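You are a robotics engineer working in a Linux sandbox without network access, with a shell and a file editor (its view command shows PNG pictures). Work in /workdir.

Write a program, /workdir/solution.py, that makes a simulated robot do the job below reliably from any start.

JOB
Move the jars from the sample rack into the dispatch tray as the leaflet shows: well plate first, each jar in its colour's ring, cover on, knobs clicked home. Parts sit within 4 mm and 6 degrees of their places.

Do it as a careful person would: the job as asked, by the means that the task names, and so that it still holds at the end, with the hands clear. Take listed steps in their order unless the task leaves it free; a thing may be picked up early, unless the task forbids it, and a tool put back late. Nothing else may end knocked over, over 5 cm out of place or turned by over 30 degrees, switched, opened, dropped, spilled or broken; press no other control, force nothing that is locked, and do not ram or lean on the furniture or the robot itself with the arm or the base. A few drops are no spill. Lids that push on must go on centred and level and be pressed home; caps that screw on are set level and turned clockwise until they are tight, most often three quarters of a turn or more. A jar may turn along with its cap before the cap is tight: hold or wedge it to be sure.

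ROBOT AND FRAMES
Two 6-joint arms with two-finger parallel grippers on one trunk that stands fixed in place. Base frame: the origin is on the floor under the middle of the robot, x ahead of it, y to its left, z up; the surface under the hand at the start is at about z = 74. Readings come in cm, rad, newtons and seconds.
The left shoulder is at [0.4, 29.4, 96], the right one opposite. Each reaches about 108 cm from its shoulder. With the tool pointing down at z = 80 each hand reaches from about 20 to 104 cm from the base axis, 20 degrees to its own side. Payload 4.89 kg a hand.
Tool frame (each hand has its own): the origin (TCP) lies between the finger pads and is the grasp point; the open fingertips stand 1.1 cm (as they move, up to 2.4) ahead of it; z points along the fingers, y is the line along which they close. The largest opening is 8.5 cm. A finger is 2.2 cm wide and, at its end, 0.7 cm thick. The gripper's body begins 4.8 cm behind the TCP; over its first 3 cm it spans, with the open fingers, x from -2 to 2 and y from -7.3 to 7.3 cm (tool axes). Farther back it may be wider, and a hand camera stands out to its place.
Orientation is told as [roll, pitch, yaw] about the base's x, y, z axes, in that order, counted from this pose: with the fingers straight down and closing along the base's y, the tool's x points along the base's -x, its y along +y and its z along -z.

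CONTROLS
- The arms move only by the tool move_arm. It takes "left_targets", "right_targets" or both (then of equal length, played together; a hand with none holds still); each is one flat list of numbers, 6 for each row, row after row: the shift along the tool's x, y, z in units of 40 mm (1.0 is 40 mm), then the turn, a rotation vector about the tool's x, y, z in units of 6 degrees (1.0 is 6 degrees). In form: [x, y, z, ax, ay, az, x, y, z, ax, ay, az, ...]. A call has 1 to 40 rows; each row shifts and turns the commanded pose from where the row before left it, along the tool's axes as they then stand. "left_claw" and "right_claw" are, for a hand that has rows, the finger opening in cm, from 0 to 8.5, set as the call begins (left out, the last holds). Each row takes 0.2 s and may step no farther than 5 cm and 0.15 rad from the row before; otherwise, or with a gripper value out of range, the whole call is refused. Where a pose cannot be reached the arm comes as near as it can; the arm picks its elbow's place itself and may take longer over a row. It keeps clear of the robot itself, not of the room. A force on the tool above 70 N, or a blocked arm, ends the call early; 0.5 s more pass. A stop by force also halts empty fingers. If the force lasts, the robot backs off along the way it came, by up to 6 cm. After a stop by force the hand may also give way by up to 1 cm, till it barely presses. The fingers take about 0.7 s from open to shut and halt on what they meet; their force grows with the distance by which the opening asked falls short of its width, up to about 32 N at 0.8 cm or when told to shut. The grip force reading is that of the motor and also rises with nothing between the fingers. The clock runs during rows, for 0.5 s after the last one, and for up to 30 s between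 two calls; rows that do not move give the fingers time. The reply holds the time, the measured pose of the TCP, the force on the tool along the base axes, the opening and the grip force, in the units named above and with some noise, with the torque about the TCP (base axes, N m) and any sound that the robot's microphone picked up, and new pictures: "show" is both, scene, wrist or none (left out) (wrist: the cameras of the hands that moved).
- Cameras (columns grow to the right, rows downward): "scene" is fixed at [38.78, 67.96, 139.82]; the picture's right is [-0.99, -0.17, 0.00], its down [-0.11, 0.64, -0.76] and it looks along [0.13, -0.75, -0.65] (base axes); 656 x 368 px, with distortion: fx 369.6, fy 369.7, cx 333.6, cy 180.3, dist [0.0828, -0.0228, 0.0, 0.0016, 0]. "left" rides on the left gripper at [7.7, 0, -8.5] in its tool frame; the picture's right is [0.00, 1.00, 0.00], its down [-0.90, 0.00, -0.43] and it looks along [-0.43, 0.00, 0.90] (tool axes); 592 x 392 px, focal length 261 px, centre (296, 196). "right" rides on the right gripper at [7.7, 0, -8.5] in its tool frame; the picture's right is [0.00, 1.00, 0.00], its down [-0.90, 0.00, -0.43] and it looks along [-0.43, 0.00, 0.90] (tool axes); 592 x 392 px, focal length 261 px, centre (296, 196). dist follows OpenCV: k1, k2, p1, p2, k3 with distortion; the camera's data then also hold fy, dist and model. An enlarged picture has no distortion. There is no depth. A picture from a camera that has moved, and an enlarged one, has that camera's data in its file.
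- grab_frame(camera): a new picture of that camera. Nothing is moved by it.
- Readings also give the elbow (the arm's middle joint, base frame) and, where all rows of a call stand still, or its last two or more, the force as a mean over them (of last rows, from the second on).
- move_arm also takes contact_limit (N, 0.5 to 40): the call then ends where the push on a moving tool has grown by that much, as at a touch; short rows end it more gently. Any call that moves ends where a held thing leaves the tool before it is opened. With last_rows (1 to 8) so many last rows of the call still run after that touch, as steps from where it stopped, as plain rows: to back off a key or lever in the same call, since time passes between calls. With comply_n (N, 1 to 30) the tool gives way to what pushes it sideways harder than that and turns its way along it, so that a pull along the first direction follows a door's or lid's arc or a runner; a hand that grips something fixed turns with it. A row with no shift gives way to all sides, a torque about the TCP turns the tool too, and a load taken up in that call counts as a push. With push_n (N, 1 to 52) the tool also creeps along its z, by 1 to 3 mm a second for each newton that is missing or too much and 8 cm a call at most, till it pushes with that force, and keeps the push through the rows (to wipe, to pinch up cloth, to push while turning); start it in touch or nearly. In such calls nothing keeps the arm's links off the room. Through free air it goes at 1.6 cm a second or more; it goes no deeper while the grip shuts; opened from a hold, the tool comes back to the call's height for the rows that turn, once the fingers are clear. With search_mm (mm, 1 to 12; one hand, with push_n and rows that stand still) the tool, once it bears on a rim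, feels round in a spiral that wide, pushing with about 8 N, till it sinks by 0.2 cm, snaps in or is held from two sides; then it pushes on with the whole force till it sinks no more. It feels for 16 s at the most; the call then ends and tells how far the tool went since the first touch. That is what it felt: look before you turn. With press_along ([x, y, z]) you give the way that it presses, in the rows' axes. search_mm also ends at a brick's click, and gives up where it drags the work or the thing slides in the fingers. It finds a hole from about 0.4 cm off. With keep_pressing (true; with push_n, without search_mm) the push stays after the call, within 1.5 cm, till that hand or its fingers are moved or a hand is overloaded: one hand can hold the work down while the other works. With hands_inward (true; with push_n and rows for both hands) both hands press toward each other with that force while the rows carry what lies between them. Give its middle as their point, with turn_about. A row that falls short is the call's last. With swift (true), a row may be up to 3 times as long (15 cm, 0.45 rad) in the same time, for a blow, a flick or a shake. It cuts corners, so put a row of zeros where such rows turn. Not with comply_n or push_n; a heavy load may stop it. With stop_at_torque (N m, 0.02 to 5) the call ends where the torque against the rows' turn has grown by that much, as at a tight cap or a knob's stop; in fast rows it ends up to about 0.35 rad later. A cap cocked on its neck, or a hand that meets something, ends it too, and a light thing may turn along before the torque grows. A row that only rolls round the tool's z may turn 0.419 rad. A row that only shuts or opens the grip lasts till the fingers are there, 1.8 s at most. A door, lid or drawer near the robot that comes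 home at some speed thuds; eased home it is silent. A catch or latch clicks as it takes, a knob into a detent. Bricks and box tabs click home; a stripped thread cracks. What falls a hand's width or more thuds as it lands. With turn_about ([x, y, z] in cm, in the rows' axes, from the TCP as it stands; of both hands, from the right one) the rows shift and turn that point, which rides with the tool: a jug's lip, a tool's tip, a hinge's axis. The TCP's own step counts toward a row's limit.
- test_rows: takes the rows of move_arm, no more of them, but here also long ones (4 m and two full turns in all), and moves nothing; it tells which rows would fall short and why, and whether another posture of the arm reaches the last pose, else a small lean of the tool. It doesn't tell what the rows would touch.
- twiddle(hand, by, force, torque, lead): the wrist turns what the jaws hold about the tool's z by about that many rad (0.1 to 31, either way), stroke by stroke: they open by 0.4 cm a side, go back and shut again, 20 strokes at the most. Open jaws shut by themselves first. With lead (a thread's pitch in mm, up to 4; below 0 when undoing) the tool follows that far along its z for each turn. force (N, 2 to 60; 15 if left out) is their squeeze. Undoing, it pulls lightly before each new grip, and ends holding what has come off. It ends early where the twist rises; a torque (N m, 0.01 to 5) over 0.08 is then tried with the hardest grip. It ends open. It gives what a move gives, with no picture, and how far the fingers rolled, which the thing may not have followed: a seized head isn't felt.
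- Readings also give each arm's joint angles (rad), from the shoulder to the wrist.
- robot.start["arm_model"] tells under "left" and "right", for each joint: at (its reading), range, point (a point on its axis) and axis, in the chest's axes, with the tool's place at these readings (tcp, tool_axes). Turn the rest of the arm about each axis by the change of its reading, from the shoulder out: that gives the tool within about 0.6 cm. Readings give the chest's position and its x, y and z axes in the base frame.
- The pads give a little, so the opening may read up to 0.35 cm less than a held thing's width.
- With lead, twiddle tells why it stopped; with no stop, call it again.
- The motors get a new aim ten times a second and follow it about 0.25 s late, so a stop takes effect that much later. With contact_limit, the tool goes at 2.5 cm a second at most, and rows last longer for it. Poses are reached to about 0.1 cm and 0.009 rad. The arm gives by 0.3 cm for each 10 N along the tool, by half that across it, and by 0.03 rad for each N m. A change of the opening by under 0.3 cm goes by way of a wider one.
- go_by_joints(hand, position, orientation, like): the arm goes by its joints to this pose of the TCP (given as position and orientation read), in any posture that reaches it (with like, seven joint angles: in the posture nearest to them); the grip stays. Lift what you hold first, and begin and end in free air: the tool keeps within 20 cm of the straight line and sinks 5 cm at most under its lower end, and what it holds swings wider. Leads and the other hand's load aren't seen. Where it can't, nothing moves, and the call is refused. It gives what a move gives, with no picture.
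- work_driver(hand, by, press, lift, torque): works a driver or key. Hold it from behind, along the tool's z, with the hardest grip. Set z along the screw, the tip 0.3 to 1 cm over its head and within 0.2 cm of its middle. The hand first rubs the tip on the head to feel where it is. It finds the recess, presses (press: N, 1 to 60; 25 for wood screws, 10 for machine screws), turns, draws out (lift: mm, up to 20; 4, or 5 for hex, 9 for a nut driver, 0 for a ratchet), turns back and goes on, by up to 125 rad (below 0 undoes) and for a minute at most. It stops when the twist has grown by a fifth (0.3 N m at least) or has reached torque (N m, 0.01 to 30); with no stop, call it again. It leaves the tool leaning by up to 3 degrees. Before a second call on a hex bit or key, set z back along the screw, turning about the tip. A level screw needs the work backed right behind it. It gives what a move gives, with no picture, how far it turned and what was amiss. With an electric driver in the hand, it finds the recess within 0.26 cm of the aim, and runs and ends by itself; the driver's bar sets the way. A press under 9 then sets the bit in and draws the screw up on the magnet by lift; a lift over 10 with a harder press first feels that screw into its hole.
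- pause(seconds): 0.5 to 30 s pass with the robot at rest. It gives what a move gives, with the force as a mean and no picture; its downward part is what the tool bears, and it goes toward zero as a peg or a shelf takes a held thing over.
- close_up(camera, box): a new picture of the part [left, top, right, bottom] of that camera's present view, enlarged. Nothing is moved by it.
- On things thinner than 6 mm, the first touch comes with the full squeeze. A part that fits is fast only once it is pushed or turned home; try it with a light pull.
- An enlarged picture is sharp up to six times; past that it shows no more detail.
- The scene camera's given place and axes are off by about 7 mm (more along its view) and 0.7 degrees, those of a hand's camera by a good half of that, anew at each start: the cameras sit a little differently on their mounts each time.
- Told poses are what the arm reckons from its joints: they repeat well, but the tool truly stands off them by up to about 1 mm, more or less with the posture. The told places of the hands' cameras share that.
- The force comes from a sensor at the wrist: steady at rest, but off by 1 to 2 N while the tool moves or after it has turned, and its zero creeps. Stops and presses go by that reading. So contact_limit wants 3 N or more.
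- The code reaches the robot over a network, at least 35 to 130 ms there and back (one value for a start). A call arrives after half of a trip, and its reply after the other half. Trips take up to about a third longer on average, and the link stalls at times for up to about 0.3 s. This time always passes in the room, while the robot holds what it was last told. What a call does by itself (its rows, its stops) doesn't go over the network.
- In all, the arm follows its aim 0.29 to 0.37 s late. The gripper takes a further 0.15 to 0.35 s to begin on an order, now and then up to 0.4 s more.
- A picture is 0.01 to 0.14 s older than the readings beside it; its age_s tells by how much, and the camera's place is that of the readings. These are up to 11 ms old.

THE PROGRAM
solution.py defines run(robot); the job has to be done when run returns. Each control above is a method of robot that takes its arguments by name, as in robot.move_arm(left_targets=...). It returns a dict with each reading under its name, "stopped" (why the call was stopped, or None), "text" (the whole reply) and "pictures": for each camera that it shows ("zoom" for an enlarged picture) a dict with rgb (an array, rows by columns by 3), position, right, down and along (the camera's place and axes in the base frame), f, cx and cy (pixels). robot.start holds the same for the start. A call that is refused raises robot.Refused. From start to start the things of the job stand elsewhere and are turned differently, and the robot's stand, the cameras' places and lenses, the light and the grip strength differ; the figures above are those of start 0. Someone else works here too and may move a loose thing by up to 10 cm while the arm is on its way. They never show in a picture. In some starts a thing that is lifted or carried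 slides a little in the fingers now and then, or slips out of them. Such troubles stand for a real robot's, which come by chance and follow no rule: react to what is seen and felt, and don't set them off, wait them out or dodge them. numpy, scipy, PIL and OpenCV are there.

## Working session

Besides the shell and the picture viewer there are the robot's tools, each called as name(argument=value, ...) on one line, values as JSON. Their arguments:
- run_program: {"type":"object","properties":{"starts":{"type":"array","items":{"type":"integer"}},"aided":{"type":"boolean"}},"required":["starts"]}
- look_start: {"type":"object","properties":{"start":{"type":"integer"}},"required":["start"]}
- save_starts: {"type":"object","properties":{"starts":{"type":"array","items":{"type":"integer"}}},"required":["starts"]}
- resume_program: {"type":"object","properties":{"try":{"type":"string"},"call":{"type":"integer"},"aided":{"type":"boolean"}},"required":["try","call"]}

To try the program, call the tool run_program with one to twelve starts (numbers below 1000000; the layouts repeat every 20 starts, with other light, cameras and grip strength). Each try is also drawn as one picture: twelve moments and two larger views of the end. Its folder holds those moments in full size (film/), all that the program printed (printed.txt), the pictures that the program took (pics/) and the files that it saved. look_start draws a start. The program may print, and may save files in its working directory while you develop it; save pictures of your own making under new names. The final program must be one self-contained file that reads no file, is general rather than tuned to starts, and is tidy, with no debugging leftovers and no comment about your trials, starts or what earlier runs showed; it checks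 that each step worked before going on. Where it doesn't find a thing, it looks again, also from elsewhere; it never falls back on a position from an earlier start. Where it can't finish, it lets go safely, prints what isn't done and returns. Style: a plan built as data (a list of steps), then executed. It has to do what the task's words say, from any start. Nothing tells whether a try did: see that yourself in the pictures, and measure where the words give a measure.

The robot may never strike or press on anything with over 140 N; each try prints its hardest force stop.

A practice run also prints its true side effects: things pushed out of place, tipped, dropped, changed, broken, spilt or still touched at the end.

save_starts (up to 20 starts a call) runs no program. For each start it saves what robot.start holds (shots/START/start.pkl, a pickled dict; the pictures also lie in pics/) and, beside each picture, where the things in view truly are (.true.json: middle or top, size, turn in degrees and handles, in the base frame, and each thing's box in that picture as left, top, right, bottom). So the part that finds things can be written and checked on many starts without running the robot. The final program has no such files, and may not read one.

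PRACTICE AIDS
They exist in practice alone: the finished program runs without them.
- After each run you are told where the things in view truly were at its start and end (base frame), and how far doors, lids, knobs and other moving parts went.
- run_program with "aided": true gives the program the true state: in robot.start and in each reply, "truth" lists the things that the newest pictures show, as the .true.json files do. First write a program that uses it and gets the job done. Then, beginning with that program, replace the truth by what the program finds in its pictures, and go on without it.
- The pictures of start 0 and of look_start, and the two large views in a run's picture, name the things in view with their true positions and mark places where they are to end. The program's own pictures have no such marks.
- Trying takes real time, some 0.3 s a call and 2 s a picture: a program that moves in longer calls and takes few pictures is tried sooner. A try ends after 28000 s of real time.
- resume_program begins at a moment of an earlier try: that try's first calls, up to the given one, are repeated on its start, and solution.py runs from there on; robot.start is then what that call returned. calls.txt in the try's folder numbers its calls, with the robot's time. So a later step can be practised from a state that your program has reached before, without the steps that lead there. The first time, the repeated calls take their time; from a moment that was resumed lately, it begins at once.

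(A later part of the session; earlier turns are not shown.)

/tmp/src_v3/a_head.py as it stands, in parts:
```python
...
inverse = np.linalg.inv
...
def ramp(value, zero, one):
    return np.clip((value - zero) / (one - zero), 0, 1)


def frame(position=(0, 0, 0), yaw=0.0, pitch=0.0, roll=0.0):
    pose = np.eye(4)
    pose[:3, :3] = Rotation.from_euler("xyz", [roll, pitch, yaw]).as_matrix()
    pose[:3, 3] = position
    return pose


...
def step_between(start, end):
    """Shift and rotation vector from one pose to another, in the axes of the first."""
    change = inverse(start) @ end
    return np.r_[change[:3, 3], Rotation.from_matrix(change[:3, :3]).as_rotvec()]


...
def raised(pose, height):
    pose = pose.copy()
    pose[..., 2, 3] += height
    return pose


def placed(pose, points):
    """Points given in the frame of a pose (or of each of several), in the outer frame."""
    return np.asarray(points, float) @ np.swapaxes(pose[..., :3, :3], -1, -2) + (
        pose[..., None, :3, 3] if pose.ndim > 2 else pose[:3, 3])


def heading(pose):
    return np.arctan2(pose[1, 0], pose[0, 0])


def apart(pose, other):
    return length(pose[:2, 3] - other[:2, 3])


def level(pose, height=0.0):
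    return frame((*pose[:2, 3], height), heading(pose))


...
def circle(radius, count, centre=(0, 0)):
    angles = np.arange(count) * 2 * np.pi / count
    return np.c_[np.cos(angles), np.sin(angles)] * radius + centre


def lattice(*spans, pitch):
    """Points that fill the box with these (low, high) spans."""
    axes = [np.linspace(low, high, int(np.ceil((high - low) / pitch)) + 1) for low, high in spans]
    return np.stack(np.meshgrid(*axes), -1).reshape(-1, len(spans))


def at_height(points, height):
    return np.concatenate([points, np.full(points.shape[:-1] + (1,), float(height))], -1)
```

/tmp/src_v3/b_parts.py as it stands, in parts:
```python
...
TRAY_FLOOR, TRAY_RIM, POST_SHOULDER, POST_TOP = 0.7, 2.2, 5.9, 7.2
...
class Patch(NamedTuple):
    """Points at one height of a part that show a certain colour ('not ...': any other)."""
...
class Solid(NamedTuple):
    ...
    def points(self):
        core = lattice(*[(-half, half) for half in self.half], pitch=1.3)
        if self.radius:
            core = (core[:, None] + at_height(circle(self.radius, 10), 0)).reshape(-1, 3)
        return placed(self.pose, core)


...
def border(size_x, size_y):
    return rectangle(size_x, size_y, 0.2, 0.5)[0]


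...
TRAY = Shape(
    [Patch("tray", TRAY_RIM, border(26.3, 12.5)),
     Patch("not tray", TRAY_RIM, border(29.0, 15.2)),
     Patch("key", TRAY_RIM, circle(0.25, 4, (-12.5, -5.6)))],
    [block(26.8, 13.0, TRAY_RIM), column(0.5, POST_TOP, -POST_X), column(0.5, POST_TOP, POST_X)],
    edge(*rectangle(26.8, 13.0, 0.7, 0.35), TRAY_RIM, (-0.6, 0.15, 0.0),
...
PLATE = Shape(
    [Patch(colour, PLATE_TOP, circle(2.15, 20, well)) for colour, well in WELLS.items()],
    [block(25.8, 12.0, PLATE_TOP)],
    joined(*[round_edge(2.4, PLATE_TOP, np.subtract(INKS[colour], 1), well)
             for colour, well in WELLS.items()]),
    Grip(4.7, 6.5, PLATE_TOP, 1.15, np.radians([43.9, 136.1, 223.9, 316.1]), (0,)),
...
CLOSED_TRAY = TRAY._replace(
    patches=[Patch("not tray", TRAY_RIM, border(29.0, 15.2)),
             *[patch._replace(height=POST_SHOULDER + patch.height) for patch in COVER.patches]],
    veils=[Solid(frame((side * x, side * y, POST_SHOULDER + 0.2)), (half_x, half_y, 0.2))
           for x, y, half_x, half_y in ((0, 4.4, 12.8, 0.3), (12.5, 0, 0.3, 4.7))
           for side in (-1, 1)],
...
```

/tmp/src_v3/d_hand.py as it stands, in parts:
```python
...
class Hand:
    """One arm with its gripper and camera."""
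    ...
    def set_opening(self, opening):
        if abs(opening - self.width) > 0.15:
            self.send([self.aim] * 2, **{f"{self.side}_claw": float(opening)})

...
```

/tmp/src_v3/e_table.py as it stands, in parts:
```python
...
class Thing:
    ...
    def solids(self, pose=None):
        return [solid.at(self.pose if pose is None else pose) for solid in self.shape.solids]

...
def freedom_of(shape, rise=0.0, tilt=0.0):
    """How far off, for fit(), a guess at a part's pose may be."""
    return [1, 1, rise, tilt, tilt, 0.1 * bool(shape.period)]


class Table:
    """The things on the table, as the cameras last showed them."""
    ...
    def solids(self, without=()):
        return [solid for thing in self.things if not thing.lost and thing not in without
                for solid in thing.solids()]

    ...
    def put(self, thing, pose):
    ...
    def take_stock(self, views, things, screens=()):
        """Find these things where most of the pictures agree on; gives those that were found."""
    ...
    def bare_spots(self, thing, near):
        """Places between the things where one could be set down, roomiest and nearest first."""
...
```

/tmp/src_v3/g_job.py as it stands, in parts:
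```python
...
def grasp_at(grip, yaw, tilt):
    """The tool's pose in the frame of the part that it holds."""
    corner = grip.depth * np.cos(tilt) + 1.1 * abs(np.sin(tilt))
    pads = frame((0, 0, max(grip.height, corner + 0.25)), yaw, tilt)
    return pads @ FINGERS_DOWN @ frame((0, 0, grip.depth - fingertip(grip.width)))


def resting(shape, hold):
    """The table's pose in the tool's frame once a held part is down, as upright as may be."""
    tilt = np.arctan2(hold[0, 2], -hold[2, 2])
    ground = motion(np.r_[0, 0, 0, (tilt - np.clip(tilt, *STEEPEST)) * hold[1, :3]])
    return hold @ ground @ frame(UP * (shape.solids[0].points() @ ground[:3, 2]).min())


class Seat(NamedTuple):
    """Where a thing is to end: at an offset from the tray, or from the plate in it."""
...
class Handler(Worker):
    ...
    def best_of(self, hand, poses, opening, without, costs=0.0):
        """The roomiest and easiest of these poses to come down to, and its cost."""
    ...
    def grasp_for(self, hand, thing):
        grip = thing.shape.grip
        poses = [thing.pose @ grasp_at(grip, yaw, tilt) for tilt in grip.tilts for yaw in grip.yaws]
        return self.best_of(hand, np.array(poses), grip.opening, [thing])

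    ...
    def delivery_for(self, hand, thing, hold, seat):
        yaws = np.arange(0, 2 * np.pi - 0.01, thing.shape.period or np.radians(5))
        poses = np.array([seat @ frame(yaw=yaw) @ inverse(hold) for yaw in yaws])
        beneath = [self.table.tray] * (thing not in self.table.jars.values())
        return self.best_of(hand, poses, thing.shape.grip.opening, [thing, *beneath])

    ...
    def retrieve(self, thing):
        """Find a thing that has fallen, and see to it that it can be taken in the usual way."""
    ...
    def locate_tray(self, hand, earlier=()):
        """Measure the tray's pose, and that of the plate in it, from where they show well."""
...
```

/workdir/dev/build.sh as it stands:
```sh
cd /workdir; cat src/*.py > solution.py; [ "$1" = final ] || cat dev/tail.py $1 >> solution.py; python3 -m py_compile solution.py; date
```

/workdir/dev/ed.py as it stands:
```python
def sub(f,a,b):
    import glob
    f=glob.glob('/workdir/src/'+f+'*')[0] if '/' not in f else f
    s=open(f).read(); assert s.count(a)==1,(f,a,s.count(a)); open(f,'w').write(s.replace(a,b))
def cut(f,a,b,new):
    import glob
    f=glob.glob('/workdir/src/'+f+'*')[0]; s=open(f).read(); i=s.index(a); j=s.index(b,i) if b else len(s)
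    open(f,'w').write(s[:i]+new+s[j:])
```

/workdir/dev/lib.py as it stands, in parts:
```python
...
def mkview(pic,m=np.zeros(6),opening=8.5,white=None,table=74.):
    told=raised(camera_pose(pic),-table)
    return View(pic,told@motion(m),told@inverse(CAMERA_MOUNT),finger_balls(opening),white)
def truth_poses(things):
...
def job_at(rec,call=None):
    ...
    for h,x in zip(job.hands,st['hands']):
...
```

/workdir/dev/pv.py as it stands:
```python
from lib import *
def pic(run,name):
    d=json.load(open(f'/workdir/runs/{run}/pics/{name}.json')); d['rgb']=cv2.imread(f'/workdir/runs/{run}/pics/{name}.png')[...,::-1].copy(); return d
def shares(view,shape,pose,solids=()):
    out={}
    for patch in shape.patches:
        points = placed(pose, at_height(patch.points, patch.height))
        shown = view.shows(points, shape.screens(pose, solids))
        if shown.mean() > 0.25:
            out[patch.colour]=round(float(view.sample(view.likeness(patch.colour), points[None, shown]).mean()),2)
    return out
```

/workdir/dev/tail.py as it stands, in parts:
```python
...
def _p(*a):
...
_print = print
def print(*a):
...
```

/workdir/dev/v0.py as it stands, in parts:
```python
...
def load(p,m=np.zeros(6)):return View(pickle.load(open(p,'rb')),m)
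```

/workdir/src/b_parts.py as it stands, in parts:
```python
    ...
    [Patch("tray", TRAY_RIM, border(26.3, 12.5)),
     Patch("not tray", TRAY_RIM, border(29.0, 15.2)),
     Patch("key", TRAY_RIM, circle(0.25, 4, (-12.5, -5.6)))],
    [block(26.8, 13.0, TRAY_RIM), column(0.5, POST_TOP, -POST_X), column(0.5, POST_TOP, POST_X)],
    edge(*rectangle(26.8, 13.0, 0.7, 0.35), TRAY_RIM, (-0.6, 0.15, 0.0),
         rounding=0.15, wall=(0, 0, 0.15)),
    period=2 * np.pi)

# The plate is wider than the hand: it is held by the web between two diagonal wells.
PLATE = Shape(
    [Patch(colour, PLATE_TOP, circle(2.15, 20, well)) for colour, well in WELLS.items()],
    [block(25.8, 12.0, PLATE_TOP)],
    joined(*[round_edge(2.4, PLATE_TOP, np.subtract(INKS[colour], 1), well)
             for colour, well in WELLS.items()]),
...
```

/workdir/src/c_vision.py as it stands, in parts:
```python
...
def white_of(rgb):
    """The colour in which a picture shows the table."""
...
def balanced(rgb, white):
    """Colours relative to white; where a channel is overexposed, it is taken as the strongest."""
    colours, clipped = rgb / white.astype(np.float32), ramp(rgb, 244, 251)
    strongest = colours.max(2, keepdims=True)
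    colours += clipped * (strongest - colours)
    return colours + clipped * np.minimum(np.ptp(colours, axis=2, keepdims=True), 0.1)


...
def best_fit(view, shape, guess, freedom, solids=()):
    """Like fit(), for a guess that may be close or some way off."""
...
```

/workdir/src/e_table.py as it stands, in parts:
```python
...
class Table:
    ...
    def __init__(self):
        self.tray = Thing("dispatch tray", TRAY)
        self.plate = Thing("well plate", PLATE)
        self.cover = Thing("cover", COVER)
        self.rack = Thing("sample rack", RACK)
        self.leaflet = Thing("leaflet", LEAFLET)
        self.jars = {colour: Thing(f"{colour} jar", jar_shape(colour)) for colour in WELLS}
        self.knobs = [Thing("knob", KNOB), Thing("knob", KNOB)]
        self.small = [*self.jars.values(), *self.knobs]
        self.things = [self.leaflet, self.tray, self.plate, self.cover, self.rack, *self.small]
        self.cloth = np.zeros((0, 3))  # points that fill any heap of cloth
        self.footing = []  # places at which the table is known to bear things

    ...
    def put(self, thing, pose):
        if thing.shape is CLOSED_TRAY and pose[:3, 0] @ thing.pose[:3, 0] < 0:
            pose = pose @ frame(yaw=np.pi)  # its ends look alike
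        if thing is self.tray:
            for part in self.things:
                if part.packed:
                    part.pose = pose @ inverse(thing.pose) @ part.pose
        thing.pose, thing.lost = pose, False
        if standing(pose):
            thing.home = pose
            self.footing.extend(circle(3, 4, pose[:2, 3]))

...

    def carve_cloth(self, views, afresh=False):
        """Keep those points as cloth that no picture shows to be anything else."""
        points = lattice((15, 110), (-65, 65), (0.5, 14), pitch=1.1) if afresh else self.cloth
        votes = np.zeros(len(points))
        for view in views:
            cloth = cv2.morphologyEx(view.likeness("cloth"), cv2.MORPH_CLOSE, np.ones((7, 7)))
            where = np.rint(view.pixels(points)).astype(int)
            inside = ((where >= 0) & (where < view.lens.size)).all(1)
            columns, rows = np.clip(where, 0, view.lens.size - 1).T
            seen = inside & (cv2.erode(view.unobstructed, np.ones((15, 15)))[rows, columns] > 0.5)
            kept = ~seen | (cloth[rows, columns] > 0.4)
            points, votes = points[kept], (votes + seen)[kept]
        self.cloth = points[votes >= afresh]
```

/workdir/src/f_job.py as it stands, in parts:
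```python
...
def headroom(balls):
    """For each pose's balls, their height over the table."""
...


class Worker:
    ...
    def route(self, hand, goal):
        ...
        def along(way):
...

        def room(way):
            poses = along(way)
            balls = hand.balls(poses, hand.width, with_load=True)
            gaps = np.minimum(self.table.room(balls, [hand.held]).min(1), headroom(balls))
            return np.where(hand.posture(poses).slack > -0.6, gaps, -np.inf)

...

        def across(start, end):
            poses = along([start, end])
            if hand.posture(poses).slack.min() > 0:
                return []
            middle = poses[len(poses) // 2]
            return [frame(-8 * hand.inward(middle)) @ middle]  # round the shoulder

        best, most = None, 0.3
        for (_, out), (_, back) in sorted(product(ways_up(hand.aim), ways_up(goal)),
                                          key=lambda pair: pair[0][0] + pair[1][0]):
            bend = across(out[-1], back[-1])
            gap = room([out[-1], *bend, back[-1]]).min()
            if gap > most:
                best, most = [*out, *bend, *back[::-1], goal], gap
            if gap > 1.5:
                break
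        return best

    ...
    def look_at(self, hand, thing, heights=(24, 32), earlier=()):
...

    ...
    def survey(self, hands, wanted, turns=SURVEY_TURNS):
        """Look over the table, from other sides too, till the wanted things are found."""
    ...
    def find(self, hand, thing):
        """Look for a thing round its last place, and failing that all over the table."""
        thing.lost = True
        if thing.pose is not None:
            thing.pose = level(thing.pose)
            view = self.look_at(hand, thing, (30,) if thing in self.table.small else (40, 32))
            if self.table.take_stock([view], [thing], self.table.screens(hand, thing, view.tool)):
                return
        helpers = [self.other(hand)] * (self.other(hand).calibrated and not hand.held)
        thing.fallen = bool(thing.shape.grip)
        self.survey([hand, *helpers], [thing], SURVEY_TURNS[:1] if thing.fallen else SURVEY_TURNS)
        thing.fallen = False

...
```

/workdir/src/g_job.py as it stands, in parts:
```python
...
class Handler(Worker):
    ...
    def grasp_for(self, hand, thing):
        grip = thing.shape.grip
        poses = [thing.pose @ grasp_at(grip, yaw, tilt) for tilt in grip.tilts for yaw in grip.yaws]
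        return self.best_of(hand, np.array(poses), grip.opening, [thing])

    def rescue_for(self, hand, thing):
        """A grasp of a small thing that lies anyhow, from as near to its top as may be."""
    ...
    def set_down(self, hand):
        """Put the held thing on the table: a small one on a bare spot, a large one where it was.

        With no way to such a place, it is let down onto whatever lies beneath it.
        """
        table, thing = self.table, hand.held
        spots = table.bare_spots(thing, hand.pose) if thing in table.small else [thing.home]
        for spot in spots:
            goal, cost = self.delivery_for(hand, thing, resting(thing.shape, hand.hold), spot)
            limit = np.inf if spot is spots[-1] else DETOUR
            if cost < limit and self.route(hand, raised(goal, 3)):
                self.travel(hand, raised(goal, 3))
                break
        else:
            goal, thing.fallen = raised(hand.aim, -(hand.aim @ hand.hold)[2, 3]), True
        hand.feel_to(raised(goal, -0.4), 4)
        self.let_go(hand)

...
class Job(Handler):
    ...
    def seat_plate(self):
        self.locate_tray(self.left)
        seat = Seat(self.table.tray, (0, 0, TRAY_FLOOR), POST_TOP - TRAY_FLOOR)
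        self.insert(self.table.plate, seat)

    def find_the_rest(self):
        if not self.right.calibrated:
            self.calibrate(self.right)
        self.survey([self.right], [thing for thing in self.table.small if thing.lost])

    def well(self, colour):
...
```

View /workdir/view/ex.png

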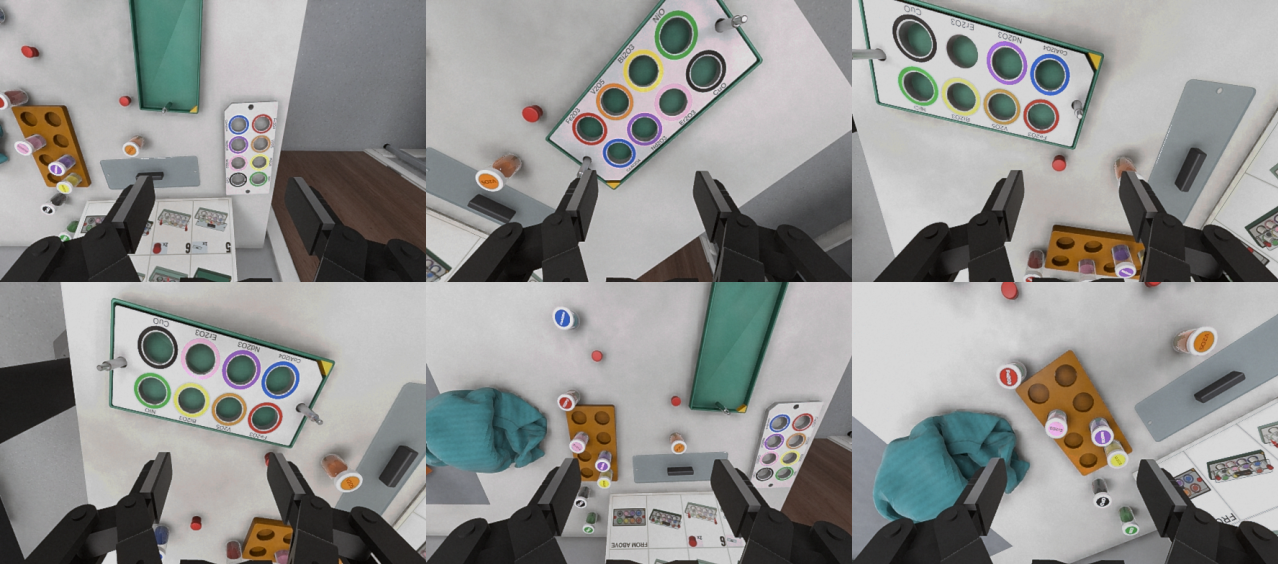

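```bash
cd /workdir/dev && python3 - <<'E'
from ed import *
sub('c','''    return colours + clipped * np.minimum(np.ptp(colours, axis=2, keepdims=True), 0.1)''',
'''    return colours + 0.1 * clipped * ramp(np.ptp(colours, axis=2, keepdims=True), 0.06, 0.14)''')
# tray
sub('b','''     Patch("not tray", TRAY_RIM, border(29.0, 15.2)),
     Patch("key", TRAY_RIM, circle(0.25, 4, (-12.5, -5.6)))],''','''     Patch("not tray", TRAY_RIM, border(29.0, 15.2))],''')
sub('b','''         rounding=0.15, wall=(0, 0, 0.15)),
    period=2 * np.pi)
''','''         rounding=0.15, wall=(0, 0, 0.15)),
    period=np.pi)

# A yellow corner tells the tray's ends apart; once that is settled, it need not be in view.
KEYED_TRAY = TRAY._replace(
    patches=[*TRAY.patches, Patch("key", TRAY_RIM, circle(0.25, 4, (-12.5, -5.6)))],
    period=2 * np.pi)
''')
sub('e','Thing("dispatch tray", TRAY)','Thing("dispatch tray", KEYED_TRAY)')
sub('e','''        if thing.shape is CLOSED_TRAY and pose[:3, 0] @ thing.pose[:3, 0] < 0:
            pose = pose @ frame(yaw=np.pi)  # its ends look alike
        if thing is self.tray:
''','''        if thing is self.tray:
            if thing.shape is not KEYED_TRAY and pose[:3, 0] @ thing.pose[:3, 0] < 0:
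                pose = pose @ frame(yaw=np.pi)
''')
sub('g','''        self.locate_tray(self.left)
        seat = Seat(self.table.tray, (0, 0, TRAY_FLOOR)''','''        self.locate_tray(self.left)
        self.table.tray.shape = TRAY
        seat = Seat(self.table.tray, (0, 0, TRAY_FLOOR)''')
# route
sub('f','''        def room(way):
            poses = along(way)
            balls = hand.balls(poses, hand.width, with_load=True)
            gaps = np.minimum(self.table.room(balls, [hand.held]).min(1), headroom(balls))
''','''        def room(way, floor=0.0):
            poses = along(way)
            balls = hand.balls(poses, hand.width, with_load=True)
            gaps = np.minimum(self.table.room(balls, [hand.held]).min(1), headroom(balls) - floor)
''')
sub('f','''        best, most = None, 0.3
        for (_, out), (_, back)''','''        best, most = None, 0.3
        unseen = POST_TOP * any(thing.lost for thing in self.table.things)  # it may be anywhere
        for (_, out), (_, back)''')
sub('f','gap = room([out[-1], *bend, back[-1]]).min()','gap = room([out[-1], *bend, back[-1]], unseen).min()')
# find
sub('f','''            thing.pose = level(thing.pose)
            view = self.look_at(hand, thing, (30,) if thing in self.table.small else (40, 32))
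            if self.table.take_stock([view], [thing], self.table.screens(hand, thing, view.tool)):
                return
''','''            thing.pose, views = level(thing.pose), []
            for heights in [(30,)] if thing in self.table.small else [(40, 32)] * 3:
                views.append(self.look_at(hand, thing, heights, views))
                screens = self.table.screens(hand, thing, views[-1].tool)
                if self.table.take_stock(views[-1:], [thing], screens):
                    return
''')
# berths
sub('e','''    def carve_cloth(self''','''    def berths(self, thing):
        """Places round its former one where a large part would touch nothing, nearest first."""
        shifts = lattice((-14, 14), (-14, 14), pitch=2)
        shifts = shifts[Delaunay(self.footing).find_simplex(thing.home[:2, 3] + shifts) >= 0]
        poses = np.array([frame((*shift, 0)) @ thing.home for shift in sorted(shifts, key=length)])
        balls = at_height(placed(poses, thing.shape.solids[0].points()), 0)
        return list(poses[self.room(balls, [thing]).min(1) > 0.3])

    def carve_cloth(self''')
sub('g','''        """Put the held thing on the table: a small one on a bare spot, a large one where it was.

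        With no way to such a place, it is let down onto whatever lies beneath it.
        """
        table, thing = self.table, hand.held
        spots = table.bare_spots(thing, hand.pose) if thing in table.small else [thing.home]
''','''        """Put the held thing on a free place or, with no way to one, on what lies beneath it."""
        table, thing = self.table, hand.held
        spots = table.bare_spots(thing, hand.pose) if thing in table.small else table.berths(thing)
''')
sub('g','''        return self.best_of(hand, np.array(poses), grip.opening, [thing])

    def rescue_for''','''        tray = self.table.tray
        beneath = [tray] * (thing not in self.table.small and apart(thing.pose, tray.pose) < 5)
        return self.best_of(hand, np.array(poses), grip.opening, [thing, *beneath])

    def rescue_for''')
sub('g','''        self.survey([self.right], [thing for thing in self.table.small if thing.lost])
''','''        if self.right not in self.overviews:
            self.survey([self.right], [thing for thing in self.table.small if thing.lost])
        for thing in self.table.small:
            if thing.lost:
                self.retrieve(thing)
''')
E
python3 - <<'E'
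from pv import *
for n in ['050_left','052_left','057_left','068_left']:
    T=Table(); T.tray.shape=TRAY; T.tray.pose=frame((52.2,24.4,0),np.radians(-87))
    p=pic('032_start124',n); v=mkview(p,opening=4.6)
    best=max((best_fit(v,PLATE,v.tool@inverse(grasp_at(PLATE.grip,yaw,0)),freedom_of(PLATE,1,0.1)) for yaw in PLATE.grip.yaws),key=lambda r:r.support)
    print(n,[t.name for t in T.take_stock([v],[T.tray],T.plate.solids(best.pose))],T.tray.pose[:3,3],np.degrees(heading(T.tray.pose)))
E
ls; ls ../runs/*/rec.pkl | tr '\n' ' '; nproc; free -g
```

```text
050_left ['dispatch tray'] [48.49  24.044  0.   ] -87.0601358902692
052_left ['dispatch tray'] [48.392 23.961  0.   ] -86.94675366281164
057_left [] [52.2 24.4  0. ] -87.0
068_left [] [52.2 24.4  0. ] -87.0
base.py
build.sh
d1.py
d2.py
d3.py
d4.py
d5.py
d6.py
d7.py
ed.py
k1.py
k2.py
k3.py
k4.py
k5.py
lg.sh
lib.py
m0.npy
m1.py
m2.py
m3.py
m4.py
mem.py
mont.py
pv.py
r1.py
r2.py
r3.py
r4.py
r5.py
r6.py
r7.py
rows.pkl
t1.py
t2.py
tail.py
v0.py
x1.py
x2.py
x3.py
x4.py
x5.py
x6.py
../runs/006_start4/rec.pkl ../runs/007_start4/rec.pkl ../runs/009_start3/rec.pkl ../runs/009_start4/rec.pkl ../runs/011_start3/rec.pkl ../runs/011_start4/rec.pkl ../runs/011_start5/rec.pkl ../runs/011_start6/rec.pkl ../runs/012_start10/rec.pkl ../runs/012_start8/rec.pkl ../runs/013_start8/rec.pkl ../runs/014_start8/rec.pkl ../runs/015_start8/rec.pkl ../runs/016_start1/rec.pkl ../runs/016_start12/rec.pkl ../runs/016_start2/rec.pkl ../runs/016_start20/rec.pkl ../runs/016_start7/rec.pkl ../runs/016_start9/rec.pkl ../runs/017_start20/rec.pkl ../runs/018_start20/rec.pkl ../runs/019_start20/rec.pkl ../runs/020_start20/rec.pkl ../runs/021_start21/rec.pkl ../runs/021_start27/rec.pkl ../runs/021_start29/rec.pkl ../runs/021_start32/rec.pkl ../runs/022_start40/rec.pkl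 ../runs/022_start42/rec.pkl ../runs/022_start51/rec.pkl ../runs/022_start53/rec.pkl ../runs/022_start54/rec.pkl ../runs/022_start55/rec.pkl ../runs/022_start56/rec.pkl ../runs/022_start57/rec.pkl ../runs/023_start61/rec.pkl ../runs/023_start63/rec.pkl ../runs/023_start65/rec.pkl ../runs/023_start79/rec.pkl ../runs/024_start53/rec.pkl ../runs/024_start64/rec.pkl ../runs/024_start66/rec.pkl ../runs/024_start68/rec.pkl ../runs/024_start70/rec.pkl ../runs/024_start78/rec.pkl ../runs/026_start102/rec.pkl ../runs/026_start103/rec.pkl ../runs/026_start21/rec.pkl ../runs/026_start66/rec.pkl ../runs/027_start63/rec.pkl ../runs/027_start79/rec.pkl ../runs/028_start63/rec.pkl ../runs/028_start79/rec.pkl ../runs/029_start63/rec.pkl ../runs/029_start64/rec.pkl ../runs/033_start122/rec.pkl 2
               total        used        free      shared  buff/cache   available
Mem:               3           0           3           0           0           3
Swap:              0           0           0
```

```bash
cd /workdir/dev && cat > st.py <<'E'
from pv import *
runs=sys.argv[1:]
conds={'none':None,'warm':(278,256,226),'cool':(228,254,280),'green':(245,270,245),'mag':(265,240,265),'dark':(125,120,110)}
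for run in runs:
    r=pickle.load(open(f'../runs/{run}/rec.pkl','rb'))
    pics=[p for p in r['pics'] if 'overview' in p['by']]
    L=[p for p in pics if p['side']=='left'][:5]; R=[p for p in pics if p['side']=='right'][:3]
    for p in L+R: p['rgb0']=cv2.imdecode(p['png'],cv2.IMREAD_COLOR).astype(np.float32)
    line=[]
    for name,target in conds.items():
        T=Table(); bad=[]
        for group in (L,R):
            w=np.median([white_of(p['rgb0']) for p in group],0); vs=[]
            for p in group:
                g=1 if target is None else np.array(target)/w
                p['rgb']=(np.minimum(p['rgb0']*g,255)+(0 if target is None else np.random.normal(0,1.5,p['rgb0'].shape))).clip(0,255).round().astype(np.uint8)
                vs.append(mkview(p,step_between(np.eye(4),r['cal'][p['side']][0]),p['width']))
            T.take_stock(vs,T.things if group is L else [t for t in T.things if t not in (T.leaflet,T.plate)])
            tp={}
            for p in group[::-1]+(L if group is R else []):
                for k,v in truth_poses(p['truth']).items(): tp.setdefault(k,[]).extend(v)
            for t in T.things:
                k={'dispatch tray':'tray','well plate':'plate','sample rack':'rack'}.get(t.name,t.name.split()[0])
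                if t.lost:
                    if group is R: bad.append('MISS '+k)
                    elif k in('tray','plate','leaflet','cover'): bad.append('missL '+k)
                elif k in tp and min(apart(t.pose,q) for q in tp[k])>(1.5 if k!='leaflet' else 3) and not (k=='plate' and group is R): bad.append('OFF%s %s %.1f'%('LR'[group is R],k,min(apart(t.pose,q) for q in tp[k])))
        line.append(f'{name}:{bad or "ok"}')
    print(run,*line,flush=True)
E
(timeout 570 python3 st.py 022_start40 022_start42 022_start51 022_start54 > /tmp/a.txt 2>&1 &  timeout 570 python3 st.py 023_start61 023_start65 024_start68 024_start70 > /tmp/b.txt 2>&1; wait); cat /tmp/a.txt /tmp/b.txt
```

```text
022_start40 none:ok warm:ok cool:ok green:ok mag:ok dark:ok
022_start42 none:ok warm:ok cool:ok green:ok mag:ok dark:ok
022_start51 none:ok warm:ok cool:ok green:ok mag:ok dark:ok
023_start61 none:ok warm:ok cool:ok green:ok mag:ok dark:ok
023_start65 none:ok warm:ok cool:ok green:ok mag:ok dark:ok
024_start68 none:ok warm:ok cool:ok green:ok mag:ok dark:ok
```

```bash
cd /workdir && cat > dev/x7.py <<'E'
_conds = {'warm': (275, 254, 224), 'cool': (226, 252, 277), 'green': (245, 272, 245), 'mag': (268, 242, 268), 'dark': (125, 120, 110)}
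class _Stress:
    def __init__(s, robot):
        s.r = robot; s.start = robot.start; s.Refused = robot.Refused
        x = [t for t in robot.start["truth"] if t["name"] == "well plate"][0]["centre"][0]
        name = list(_conds)[int(round(x)) % 5]; _print("light", name)
        s.g = {c: np.array(_conds[name]) / white_of(robot.start["pictures"][c]["rgb"].astype(np.float32)) for c in ("left", "right")}
    def __getattr__(s, name):
        def call(**k):
            r = getattr(s.r, name)(**k)
            for p in r["pictures"].values():
                p["rgb"] = (p["rgb"] * s.g[k["camera"]]).clip(0, 255).round().astype(np.uint8)
            return r
        return call
_ft0 = Hand.feel_to; _once = [1]
def _ft1(s, goal, force=5):
    if s.held and s.held.name == "well plate" and force == 6 and _once:
        _once.pop(); _ft0(s, raised(goal, 2.5), 6); _p("FAKE DROP")
        thing = s.held; s.held = None; s.set_opening(6.5); s.set_opening(3.5); s.held = thing
    return _ft0(s, s.aim if s.width < 3.8 and s.held and s.held.name == "well plate" else goal, force)
Hand.feel_to = _ft1
_run7 = run
def run(robot): _run7(_Stress(robot))
E
bash dev/build.sh dev/x7.py; python3 -c "
for s,x in [(107,44.7),(108,57.3),(109,45.1),(110,61.4),(111,61.7),(112,73.3),(113,69.5),(114,57.2),(115,59.6),(116,46.3),(117,53.4),(118,60.3),(119,53.7),(120,54.2),(121,65.8),(122,76.9),(123,59.4),(124,56.2)]: print(s,['warm','cool','green','mag','dark'][round(x)%5],end='; ')"
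```

```text
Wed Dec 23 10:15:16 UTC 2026
107 warm; 108 green; 109 warm; 110 cool; 111 green; 112 mag; 113 warm; 114 green; 115 warm; 116 cool; 117 mag; 118 warm; 119 dark; 120 dark; 121 cool; 122 green; 123 dark; 124 cool; 
```

run_program(starts=[109,110,117,122,123], aided=true)

```text
start 109: the program ran to its end; ended at 106 s after 40 calls; force stops 0; side effects: none; picture: runs/034_start109/film.png
truly, at the start (base frame, cm): dispatch tray middle [41.3, 13.5, 77.6], turned -179.0 degrees; well plate middle [45.1, 37.6, 74.7], turned 17.0 degrees; red powder jar middle [93.8, -7.6, 76.6], turned 3.0 degrees; orange powder jar middle [49.4, -10.6, 76.6], turned -90.0 degrees; yellow powder jar middle [74.8, -2.2, 77.0], turned 1.0 degrees; green powder jar middle [52.2, -2.3, 76.6], turned 11.0 degrees; blue powder jar middle [79.5, -16.1, 76.6], turned -143.0 degrees; purple powder jar middle [62.1, 13.7, 76.6], turned 88.0 degrees; pink powder jar middle [35.3, -13.1, 76.6], turned 161.0 degrees; black powder jar middle [42.4, -1.4, 76.6], turned 6.0 degrees; jar cover middle [72.2, 18.7, 75.3], turned -85.0 degrees; press knob middle [36.5, 0.1, 74.9], turned -97.0 degrees; press knob middle [56.4, 24.7, 74.9], turned 35.0 degrees; teal t-shirt middle [61.9, -28.6, 78.6], its own corners (two of the hem, then the upper outer ends) [[71.7, -32.9, 74.2], [68.5, -31.0, 74.1], [71.5, -24.6, 77.1], [71.5, -26.1, 74.4]], the middle of its top edge [56.0, -26.5, 81.9], 12% lying open; sample rack middle [66.5, -5.0, 74.8], turned 0.0 degrees; leaflet middle [92.0, 20.2, 87.3], turned -89.0 degrees
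truly, at the end (base frame, cm): dispatch tray middle [41.3, 13.5, 77.6], turned -179.0 degrees; well plate middle [45.1, 37.6, 74.7], turned 17.0 degrees; red powder jar middle [93.8, -7.6, 76.6], turned 3.0 degrees; orange powder jar middle [49.4, -10.6, 76.6], turned -90.0 degrees; yellow powder jar middle [74.8, -2.2, 77.0], turned 1.0 degrees; green powder jar middle [52.2, -2.3, 76.6], turned 11.0 degrees; purple powder jar middle [62.1, 13.7, 76.6], turned 88.0 degrees; pink powder jar middle [35.3, -13.1, 76.6], turned 161.0 degrees; black powder jar middle [42.4, -1.4, 76.6], turned 6.0 degrees; jar cover middle [72.2, 18.7, 75.3], turned -85.0 degrees; press knob middle [36.5, 0.1, 74.9], turned -97.0 degrees; press knob middle [56.4, 24.7, 74.9], turned 35.0 degrees
light warm
UNEXPECTED
While trying to set the well plate into the tray: can't multiply sequence by non-int of type 'numpy.bool'.
UNEXPECTED
While trying to set the well plate into the tray: can't multiply sequence by non-int of type 'numpy.bool'.
UNEXPECTED
While trying to set the well plate into the tray: can't multiply sequence by non-int of type 'numpy.bool'.
UNEXPECTED
While trying to set the well plate into the tray: can't multiply sequence by non-int of type 'numpy.bool'.
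UNEXPECTED
While trying to set the well plate into the tray: can't multiply sequence by non-int of type 'numpy.bool'.
UNEXPECTED
While trying to set the well plate into the tray: can't multiply sequence by non-int of type 'numpy.bool'.
UNEXPECTED
While trying to set the well plate into the tray: can't multiply sequence by non-int of type 'numpy.bool'.
UNEXPECTED
While trying to set the well plate into the tray: can't multiply sequence by non-int of type 'numpy.bool'.
Not done: set the well plate into the tray; find the jars and the knobs; set the red jar into its ring; set th
cpu 43 s, 18 pictures, 223 MB

start 110: the program ran to its end; ended at 104 s after 40 calls; force stops 0; side effects: none; picture: runs/034_start110/film.png
truly, at the start (base frame, cm): dispatch tray middle [55.0, 17.6, 77.6], turned -86.0 degrees; well plate middle [61.4, 41.7, 74.7], turned 3.0 degrees; red powder jar middle [32.2, 15.6, 76.6], turned -154.0 degrees; orange powder jar middle [68.4, -9.6, 77.0], turned -113.0 degrees; yellow powder jar middle [73.8, -3.9, 77.0], turned 2.0 degrees; green powder jar middle [34.0, 7.1, 76.6], turned 153.0 degrees; blue powder jar middle [73.9, -9.4, 77.0], turned -90.0 degrees; purple powder jar middle [84.4, -12.6, 76.6], turned 19.0 degrees; pink powder jar middle [62.9, -9.7, 77.0], turned -136.0 degrees; black powder jar middle [57.3, -4.3, 77.0], turned -67.0 degrees; jar cover middle [71.0, 14.7, 75.3], turned -91.0 degrees; press knob middle [49.7, -6.7, 74.9], turned -103.0 degrees; press knob middle [41.4, 20.5, 74.9], turned 47.0 degrees; teal t-shirt middle [61.9, -28.6, 78.6], its own corners (two of the hem, then the upper outer ends) [[71.7, -32.9, 74.2], [68.5, -31.0, 74.1], [71.5, -24.6, 77.1], [71.5, -26.1, 74.4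]], the middle of its top edge [56.0, -26.5, 81.9], 12% lying open; sample rack middle [65.6, -6.9, 74.8], turned 1.0 degrees; leaflet middle [89.5, 14.2, 87.3], turned -90.0 degrees
truly, at the end (base frame, cm): dispatch tray middle [55.0, 17.6, 77.6], turned -86.0 degrees; well plate middle [61.4, 41.7, 74.7], turned 3.0 degrees; red powder jar middle [32.2, 15.6, 76.6], turned -154.0 degrees; orange powder jar middle [68.4, -9.6, 77.0], turned -113.0 degrees; yellow powder jar middle [73.8, -3.9, 77.0], turned 2.0 degrees; green powder jar middle [34.0, 7.1, 76.6], turned 153.0 degrees; blue powder jar middle [73.9, -9.4, 77.0], turned -90.0 degrees; purple powder jar middle [84.4, -12.6, 76.6], turned 19.0 degrees; pink powder jar middle [62.9, -9.7, 77.0], turned -136.0 degrees; black powder jar middle [57.3, -4.3, 77.0], turned -67.0 degrees; jar cover middle [71.0, 14.7, 75.3], turned -91.0 degrees; press knob middle [49.7, -6.7, 74.9], turned -103.0 degrees; press knob middle [41.4, 20.5, 74.9], turned 47.0 degrees
light cool
UNEXPECTED
While trying to set the well plate into the tray: can't multiply sequence by non-int of type 'numpy.bool'.
UNEXPECTED
While trying to set the well plate into the tray: can't multiply sequence by non-int of type 'numpy.bool'.
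UNEXPECTED
While trying to set the well plate into the tray: can't multiply sequence by non-int of type 'numpy.bool'.
UNEXPECTED
While trying to set the well plate into the tray: can't multiply sequence by non-int of type 'numpy.bool'.
UNEXPECTED
While trying to set the well plate into the tray: can't multiply sequence by non-int of type 'numpy.bool'.
UNEXPECTED
While trying to set the well plate into the tray: can't multiply sequence by non-int of type 'numpy.bool'.
UNEXPECTED
While trying to set the well plate into the tray: can't multiply sequence by non-int of type 'numpy.bool'.
UNEXPECTED
While trying to set the well plate into the tray: can't multiply sequence by non-int of type 'numpy.bool'.
Not done: set the well plate into the tray; find the jars and the knobs; set the red jar into its ring; set th
cpu 43 s, 18 pictures, 216 MB

start 117: the program ran to its end; ended at 106 s after 40 calls; force stops 0; side effects: none; picture: runs/034_start117/film.png
truly, at the start (base frame, cm): dispatch tray middle [52.5, 20.1, 77.6], turned -92.0 degrees; well plate middle [53.4, 43.3, 74.7], turned -176.0 degrees; red powder jar middle [39.5, -9.1, 76.6], turned 128.0 degrees; orange powder jar middle [63.3, -5.6, 77.0], turned -111.0 degrees; yellow powder jar middle [80.5, -12.8, 76.6], turned -40.0 degrees; green powder jar middle [34.5, 8.5, 76.6], turned -106.0 degrees; blue powder jar middle [67.6, -14.9, 76.6], turned 173.0 degrees; purple powder jar middle [31.6, -1.0, 76.6], turned 131.0 degrees; pink powder jar middle [57.8, -5.9, 77.0], turned -134.0 degrees; black powder jar middle [52.0, -0.7, 77.0], turned -65.0 degrees; jar cover middle [68.0, 18.9, 75.3], turned -93.0 degrees; press knob middle [40.2, -0.7, 74.9], turned 32.0 degrees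; press knob middle [39.4, 25.0, 74.9], turned 59.0 degrees; teal t-shirt middle [56.9, -28.6, 78.6], its own corners (two of the hem, then the upper outer ends) [[66.7, -32.9, 74.2], [63.5, -31.0, 74.1], [66.6, -24.6, 77.1], [66.5, -26.0, 74.4]], the middle of its top edge [51.0, -26.4, 81.9], 12% lying open; sample rack middle [60.4, -3.0, 74.8], turned 3.0 degrees; leaflet middle [85.2, 16.3, 87.3], turned -88.0 degrees
truly, at the end (base frame, cm): dispatch tray middle [52.5, 20.1, 77.6], turned -92.0 degrees; well plate middle [53.4, 43.3, 74.7], turned -176.0 degrees; red powder jar middle [39.5, -9.1, 76.6], turned 128.0 degrees; orange powder jar middle [63.3, -5.6, 77.0], turned -111.0 degrees; yellow powder jar middle [80.5, -12.8, 76.6], turned -40.0 degrees; green powder jar middle [34.5, 8.5, 76.6], turned -106.0 degrees; blue powder jar middle [67.6, -14.9, 76.6], turned 173.0 degrees; purple powder jar middle [31.6, -1.0, 76.6], turned 131.0 degrees; pink powder jar middle [57.8, -5.9, 77.0], turned -134.0 degrees; black powder jar middle [52.0, -0.7, 77.0], turned -65.0 degrees; jar cover middle [68.0, 18.9, 75.3], turned -93.0 degrees; press knob middle [40.2, -0.7, 74.9], turned 32.0 degrees; press knob middle [39.4, 25.0, 74.9], turned 59.0 degrees; teal t-shirt middle [56.9, -28.6, 78.6], its own corners (two of the hem, then the upper outer ends) [[66.7, -32.9, 74.2], [63.5, -31.0, 74.1], [66.6, -24.6, 77.1], [66.5, -26.0, 74.4]], the middle of its top edge [51.0, -26.4, 81.9], 12% lying open
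light mag
UNEXPECTED
While trying to set the well plate into the tray: can't multiply sequence by non-int of type 'numpy.bool'.
UNEXPECTED
While trying to set the well plate into the tray: can't multiply sequence by non-int of type 'numpy.bool'.
UNEXPECTED
While trying to set the well plate into the tray: can't multiply sequence by non-int of type 'numpy.bool'.
UNEXPECTED
While trying to set the well plate into the tray: can't multiply sequence by non-int of type 'numpy.bool'.
UNEXPECTED
While trying to set the well plate into the tray: can't multiply sequence by non-int of type 'numpy.bool'.
UNEXPECTED
While trying to set the well plate into the tray: can't multiply sequence by non-int of type 'numpy.bool'.
UNEXPECTED
While trying to set the well plate into the tray: can't multiply sequence by non-int of type 'numpy.bool'.
UNEXPECTED
While trying to set the well plate into the tray: can't multiply sequence by non-int of type 'numpy.bool'.
Not done: set the well plate into the tray; find the jars and the knobs; set the red jar into its ring; set th
cpu 44 s, 18 pictures, 227 MB

start 122: the program ran to its end; ended at 106 s after 40 calls; force stops 0; side effects: none; picture: runs/034_start122/film.png
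truly, at the start (base frame, cm): dispatch tray middle [52.7, 20.6, 77.6], turned 177.0 degrees; well plate middle [76.9, 38.6, 74.7], turned 3.0 degrees; red powder jar middle [63.2, -13.8, 76.6], turned -33.0 degrees; orange powder jar middle [74.1, 11.0, 76.6], turned -41.0 degrees; yellow powder jar middle [84.8, -7.2, 77.0], turned 1.0 degrees; green powder jar middle [103.3, -13.3, 76.6], turned 141.0 degrees; blue powder jar middle [47.7, -11.9, 76.6], turned 156.0 degrees; purple powder jar middle [79.3, -7.2, 77.0], turned -22.0 degrees; pink powder jar middle [73.8, -12.7, 77.0], turned -137.0 degrees; black powder jar middle [92.4, -14.4, 76.6], turned 136.0 degrees; jar cover middle [83.9, 12.9, 75.3], turned -87.0 degrees; press knob middle [63.9, 10.0, 74.9], turned -91.0 degrees; press knob middle [54.2, -7.2, 74.9], turned 48.0 degrees; teal t-shirt middle [71.9, -33.6, 78.6], its own corners (two of the hem, then the upper outer ends) [[81.7, -37.9, 74.2], [78.5, -36.0, 74.1], [81.5, -29.6, 77.1], [81.5, -31.1, 74.4]], the middle of its top edge [66.0, -31.5, 81.9], 12% lying open; sample rack middle [76.5, -10.0, 74.8], turned 0.0 degrees
truly, at the end (base frame, cm): dispatch tray middle [52.7, 20.6, 77.6], turned 177.0 degrees; well plate middle [76.9, 38.6, 74.7], turned 3.0 degrees; red powder jar middle [63.2, -13.8, 76.6], turned -33.0 degrees; orange powder jar middle [74.1, 11.0, 76.6], turned -41.0 degrees; yellow powder jar middle [84.8, -7.2, 77.0], turned 1.0 degrees; green powder jar middle [103.3, -13.3, 76.6], turned 141.0 degrees; blue powder jar middle [47.7, -11.9, 76.6], turned 156.0 degrees; purple powder jar middle [79.3, -7.2, 77.0], turned -22.0 degrees; pink powder jar middle [73.8, -12.7, 77.0], turned -137.0 degrees;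 black powder jar middle [92.4, -14.4, 76.6], turned 136.0 degrees; jar cover middle [83.9, 12.9, 75.3], turned -87.0 degrees; press knob middle [63.9, 10.0, 74.9], turned -91.0 degrees; press knob middle [54.2, -7.2, 74.9], turned 48.0 degrees
light green
UNEXPECTED
While trying to set the well plate into the tray: can't multiply sequence by non-int of type 'numpy.bool'.
UNEXPECTED
While trying to set the well plate into the tray: can't multiply sequence by non-int of type 'numpy.bool'.
UNEXPECTED
While trying to set the well plate into the tray: can't multiply sequence by non-int of type 'numpy.bool'.
UNEXPECTED
While trying to set the well plate into the tray: can't multiply sequence by non-int of type 'numpy.bool'.
UNEXPECTED
While trying to set the well plate into the tray: can't multiply sequence by non-int of type 'numpy.bool'.
UNEXPECTED
While trying to set the well plate into the tray: can't multiply sequence by non-int of type 'numpy.bool'.
UNEXPECTED
While trying to set the well plate into the tray: can't multiply sequence by non-int of type 'numpy.bool'.
UNEXPECTED
While trying to set the well plate into the tray: can't multiply sequence by non-int of type 'numpy.bool'.
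Not done: set the well plate into the tray; find the jars and the knobs; set the red jar into its ring; set th
cpu 47 s, 18 pictures, 225 MB

start 123: the program ran to its end; ended at 110 s after 40 calls; force stops 0; side effects: none; picture: runs/034_start123/film.png
truly, at the start (base frame, cm): dispatch tray middle [52.5, 18.0, 77.6], turned -90.0 degrees; well plate middle [59.4, 41.4, 74.7], turned 3.0 degrees; red powder jar middle [38.7, 16.6, 76.6], turned -108.0 degrees; orange powder jar middle [62.4, -16.0, 76.6], turned 169.0 degrees; yellow powder jar middle [70.3, -1.0, 77.0], turned -1.0 degrees; green powder jar middle [33.3, -0.3, 76.6], turned -103.0 degrees; blue powder jar middle [81.9, -7.9, 76.6], turned 127.0 degrees; purple powder jar middle [49.9, -13.9, 76.6], turned -66.0 degrees; pink powder jar middle [41.2, -6.8, 76.6], turned 4.0 degrees; black powder jar middle [39.9, 6.0, 76.6], turned -125.0 degrees; jar cover middle [68.3, 19.1, 75.3], turned -95.0 degrees; press knob middle [35.4, -9.1, 74.9], turned -93.0 degrees; press knob middle [41.4, -0.6, 74.9], turned 46.0 degrees; teal t-shirt middle [56.9, -28.6, 78.6], its own corners (two of the hem, then the upper outer ends) [[66.7, -32.9, 74.2], [63.5, -31.0, 74.1], [66.5, -24.6, 77.1], [66.5, -26.1, 74.4]], the middle of its top edge [51.0, -26.5, 81.9], 12% lying open; sample rack middle [62.0, -3.4, 74.8], turned -2.0 degrees; leaflet middle [86.4, 19.9, 87.3], turned -88.0 degrees
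truly, at the end (base frame, cm): dispatch tray middle [52.5, 18.0, 77.6], turned -90.0 degrees; well plate middle [59.4, 41.4, 74.7], turned 3.0 degrees; red powder jar middle [38.7, 16.6, 76.6], turned -108.0 degrees; orange powder jar middle [62.4, -16.0, 76.6], turned 169.0 degrees; yellow powder jar middle [70.3, -1.0, 77.0], turned -1.0 degrees; green powder jar middle [33.3, -0.3, 76.6], turned -103.0 degrees; purple powder jar middle [49.9, -13.9, 76.6], turned -66.0 degrees; pink powder jar middle [41.2, -6.8, 76.6], turned 4.0 degrees; black powder jar middle [39.9, 6.0, 76.6], turned -125.0 degrees; jar cover middle [68.3, 19.1, 75.3], turned -95.0 degrees; press knob middle [35.4, -9.1, 74.9], turned -93.0 degrees; press knob middle [41.4, -0.6, 74.9], turned 46.0 degrees; teal t-shirt middle [56.9, -28.6, 78.6], its own corners (two of the hem, then the upper outer ends) [[66.7, -32.9, 74.2], [63.5, -31.0, 74.1], [66.5, -24.6, 77.1], [66.5, -26.1, 74.4]], the middle of its top edge [51.0, -26.5, 81.9], 12% lying open
light dark
UNEXPECTED
While trying to set the well plate into the tray: can't multiply sequence by non-int of type 'numpy.bool'.
UNEXPECTED
While trying to set the well plate into the tray: can't multiply sequence by non-int of type 'numpy.bool'.
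UNEXPECTED
While trying to set the well plate into the tray: can't multiply sequence by non-int of type 'numpy.bool'.
UNEXPECTED
While trying to set the well plate into the tray: can't multiply sequence by non-int of type 'numpy.bool'.
UNEXPECTED
While trying to set the well plate into the tray: can't multiply sequence by non-int of type 'numpy.bool'.
UNEXPECTED
While trying to set the well plate into the tray: can't multiply sequence by non-int of type 'numpy.bool'.
UNEXPECTED
While trying to set the well plate into the tray: can't multiply sequence by non-int of type 'numpy.bool'.
UNEXPECTED
While trying to set the well plate into the tray: can't multiply sequence by non-int of type 'numpy.bool'.
Not done: set the well plate into the tray; find the jars and the knobs; set the red jar into its ring; set th
cpu 47 s, 18 pictures, 221 MB
```

```bash
cd /workdir/dev && python3 - <<'E'
from ed import *
sub('g','''        tray = self.table.tray
        beneath = [tray] * (thing not in self.table.small and apart(thing.pose, tray.pose) < 5)
        return self.best_of(hand, np.array(poses), grip.opening, [thing, *beneath])
''','''        without = [thing]
        if thing is self.table.plate and apart(thing.pose, self.table.tray.pose) < 5:
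            without.append(self.table.tray)  # the fingers reach into it
        return self.best_of(hand, np.array(poses), grip.opening, without)
''')
E
python3 - <<'E'
from pv import *
r=pickle.load(open('../runs/024_start64/rec.pkl','rb'))
for name in ('plate','cover'):
    idx={'plate':2,'cover':3}[name]
    calls=[n for n,s in r['states'].items() if any(h['held']==idx for h in s['hands'])]
    job=job_at(r,calls[2]); T=job.table
    for t in T.things:
        if not t.lost: T.put(t,t.pose)
    th=getattr(T,name); hand=[h for h in job.hands if h.held][0]
    for d in [(0,0),(0,9),(9,0),(6,6)]:
        old=T.tray.pose; T.put(T.tray,frame((*d,0))@old)
        t=time.time(); b=T.berths(th); print(name,d,len(b),'%.1fs'%(time.time()-t),th.home[:2,3],[x[:2,3] for x in b[:2]],[ (round(job.delivery_for(hand,th,resting(th.shape,hand.hold),x)[1],1)) for x in b[:3]])
        T.put(T.tray,old)
    print(job.grasp_for(hand,th)[1])
job=job_at(r,70); T=job.table; print(T.plate.pose[:3,3],job.grasp_for(job.left,T.plate)[1],job.grasp_for(job.right,T.plate)[1])
E
cd ..; bash dev/build.sh dev/x7.py
```

```text
plate (0, 0) 9 0.3s [56.062 46.388] [array([56.062, 46.388]), array([56.062, 44.388])] [np.float64(0.4), np.float64(0.4), np.float64(0.4)]
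plate (0, 9) 0 0.2s [56.062 46.388] [] []
plate (9, 0) 9 0.3s [56.062 46.388] [array([56.062, 46.388]), array([56.062, 44.388])] [np.float64(0.4), np.float64(0.4), np.float64(0.4)]
plate (6, 6) 0 0.3s [56.062 46.388] [] []
0.07305248234930506
cover (0, 0) 14 0.2s [68.479 21.483] [array([68.479, 21.483]), array([68.479, 19.483])] [np.float64(0.2), np.float64(0.1), np.float64(0.1)]
cover (0, 9) 15 0.2s [68.479 21.483] [array([68.479, 21.483]), array([68.479, 19.483])] [np.float64(0.2), np.float64(0.1), np.float64(0.1)]
cover (9, 0) 0 0.3s [68.479 21.483] [] []
cover (6, 6) 0 0.3s [68.479 21.483] [] []
0.21943863133423602
[52.194 24.269  0.7  ] 0.04658871988408329 0.02855732957335204
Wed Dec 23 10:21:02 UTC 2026
```

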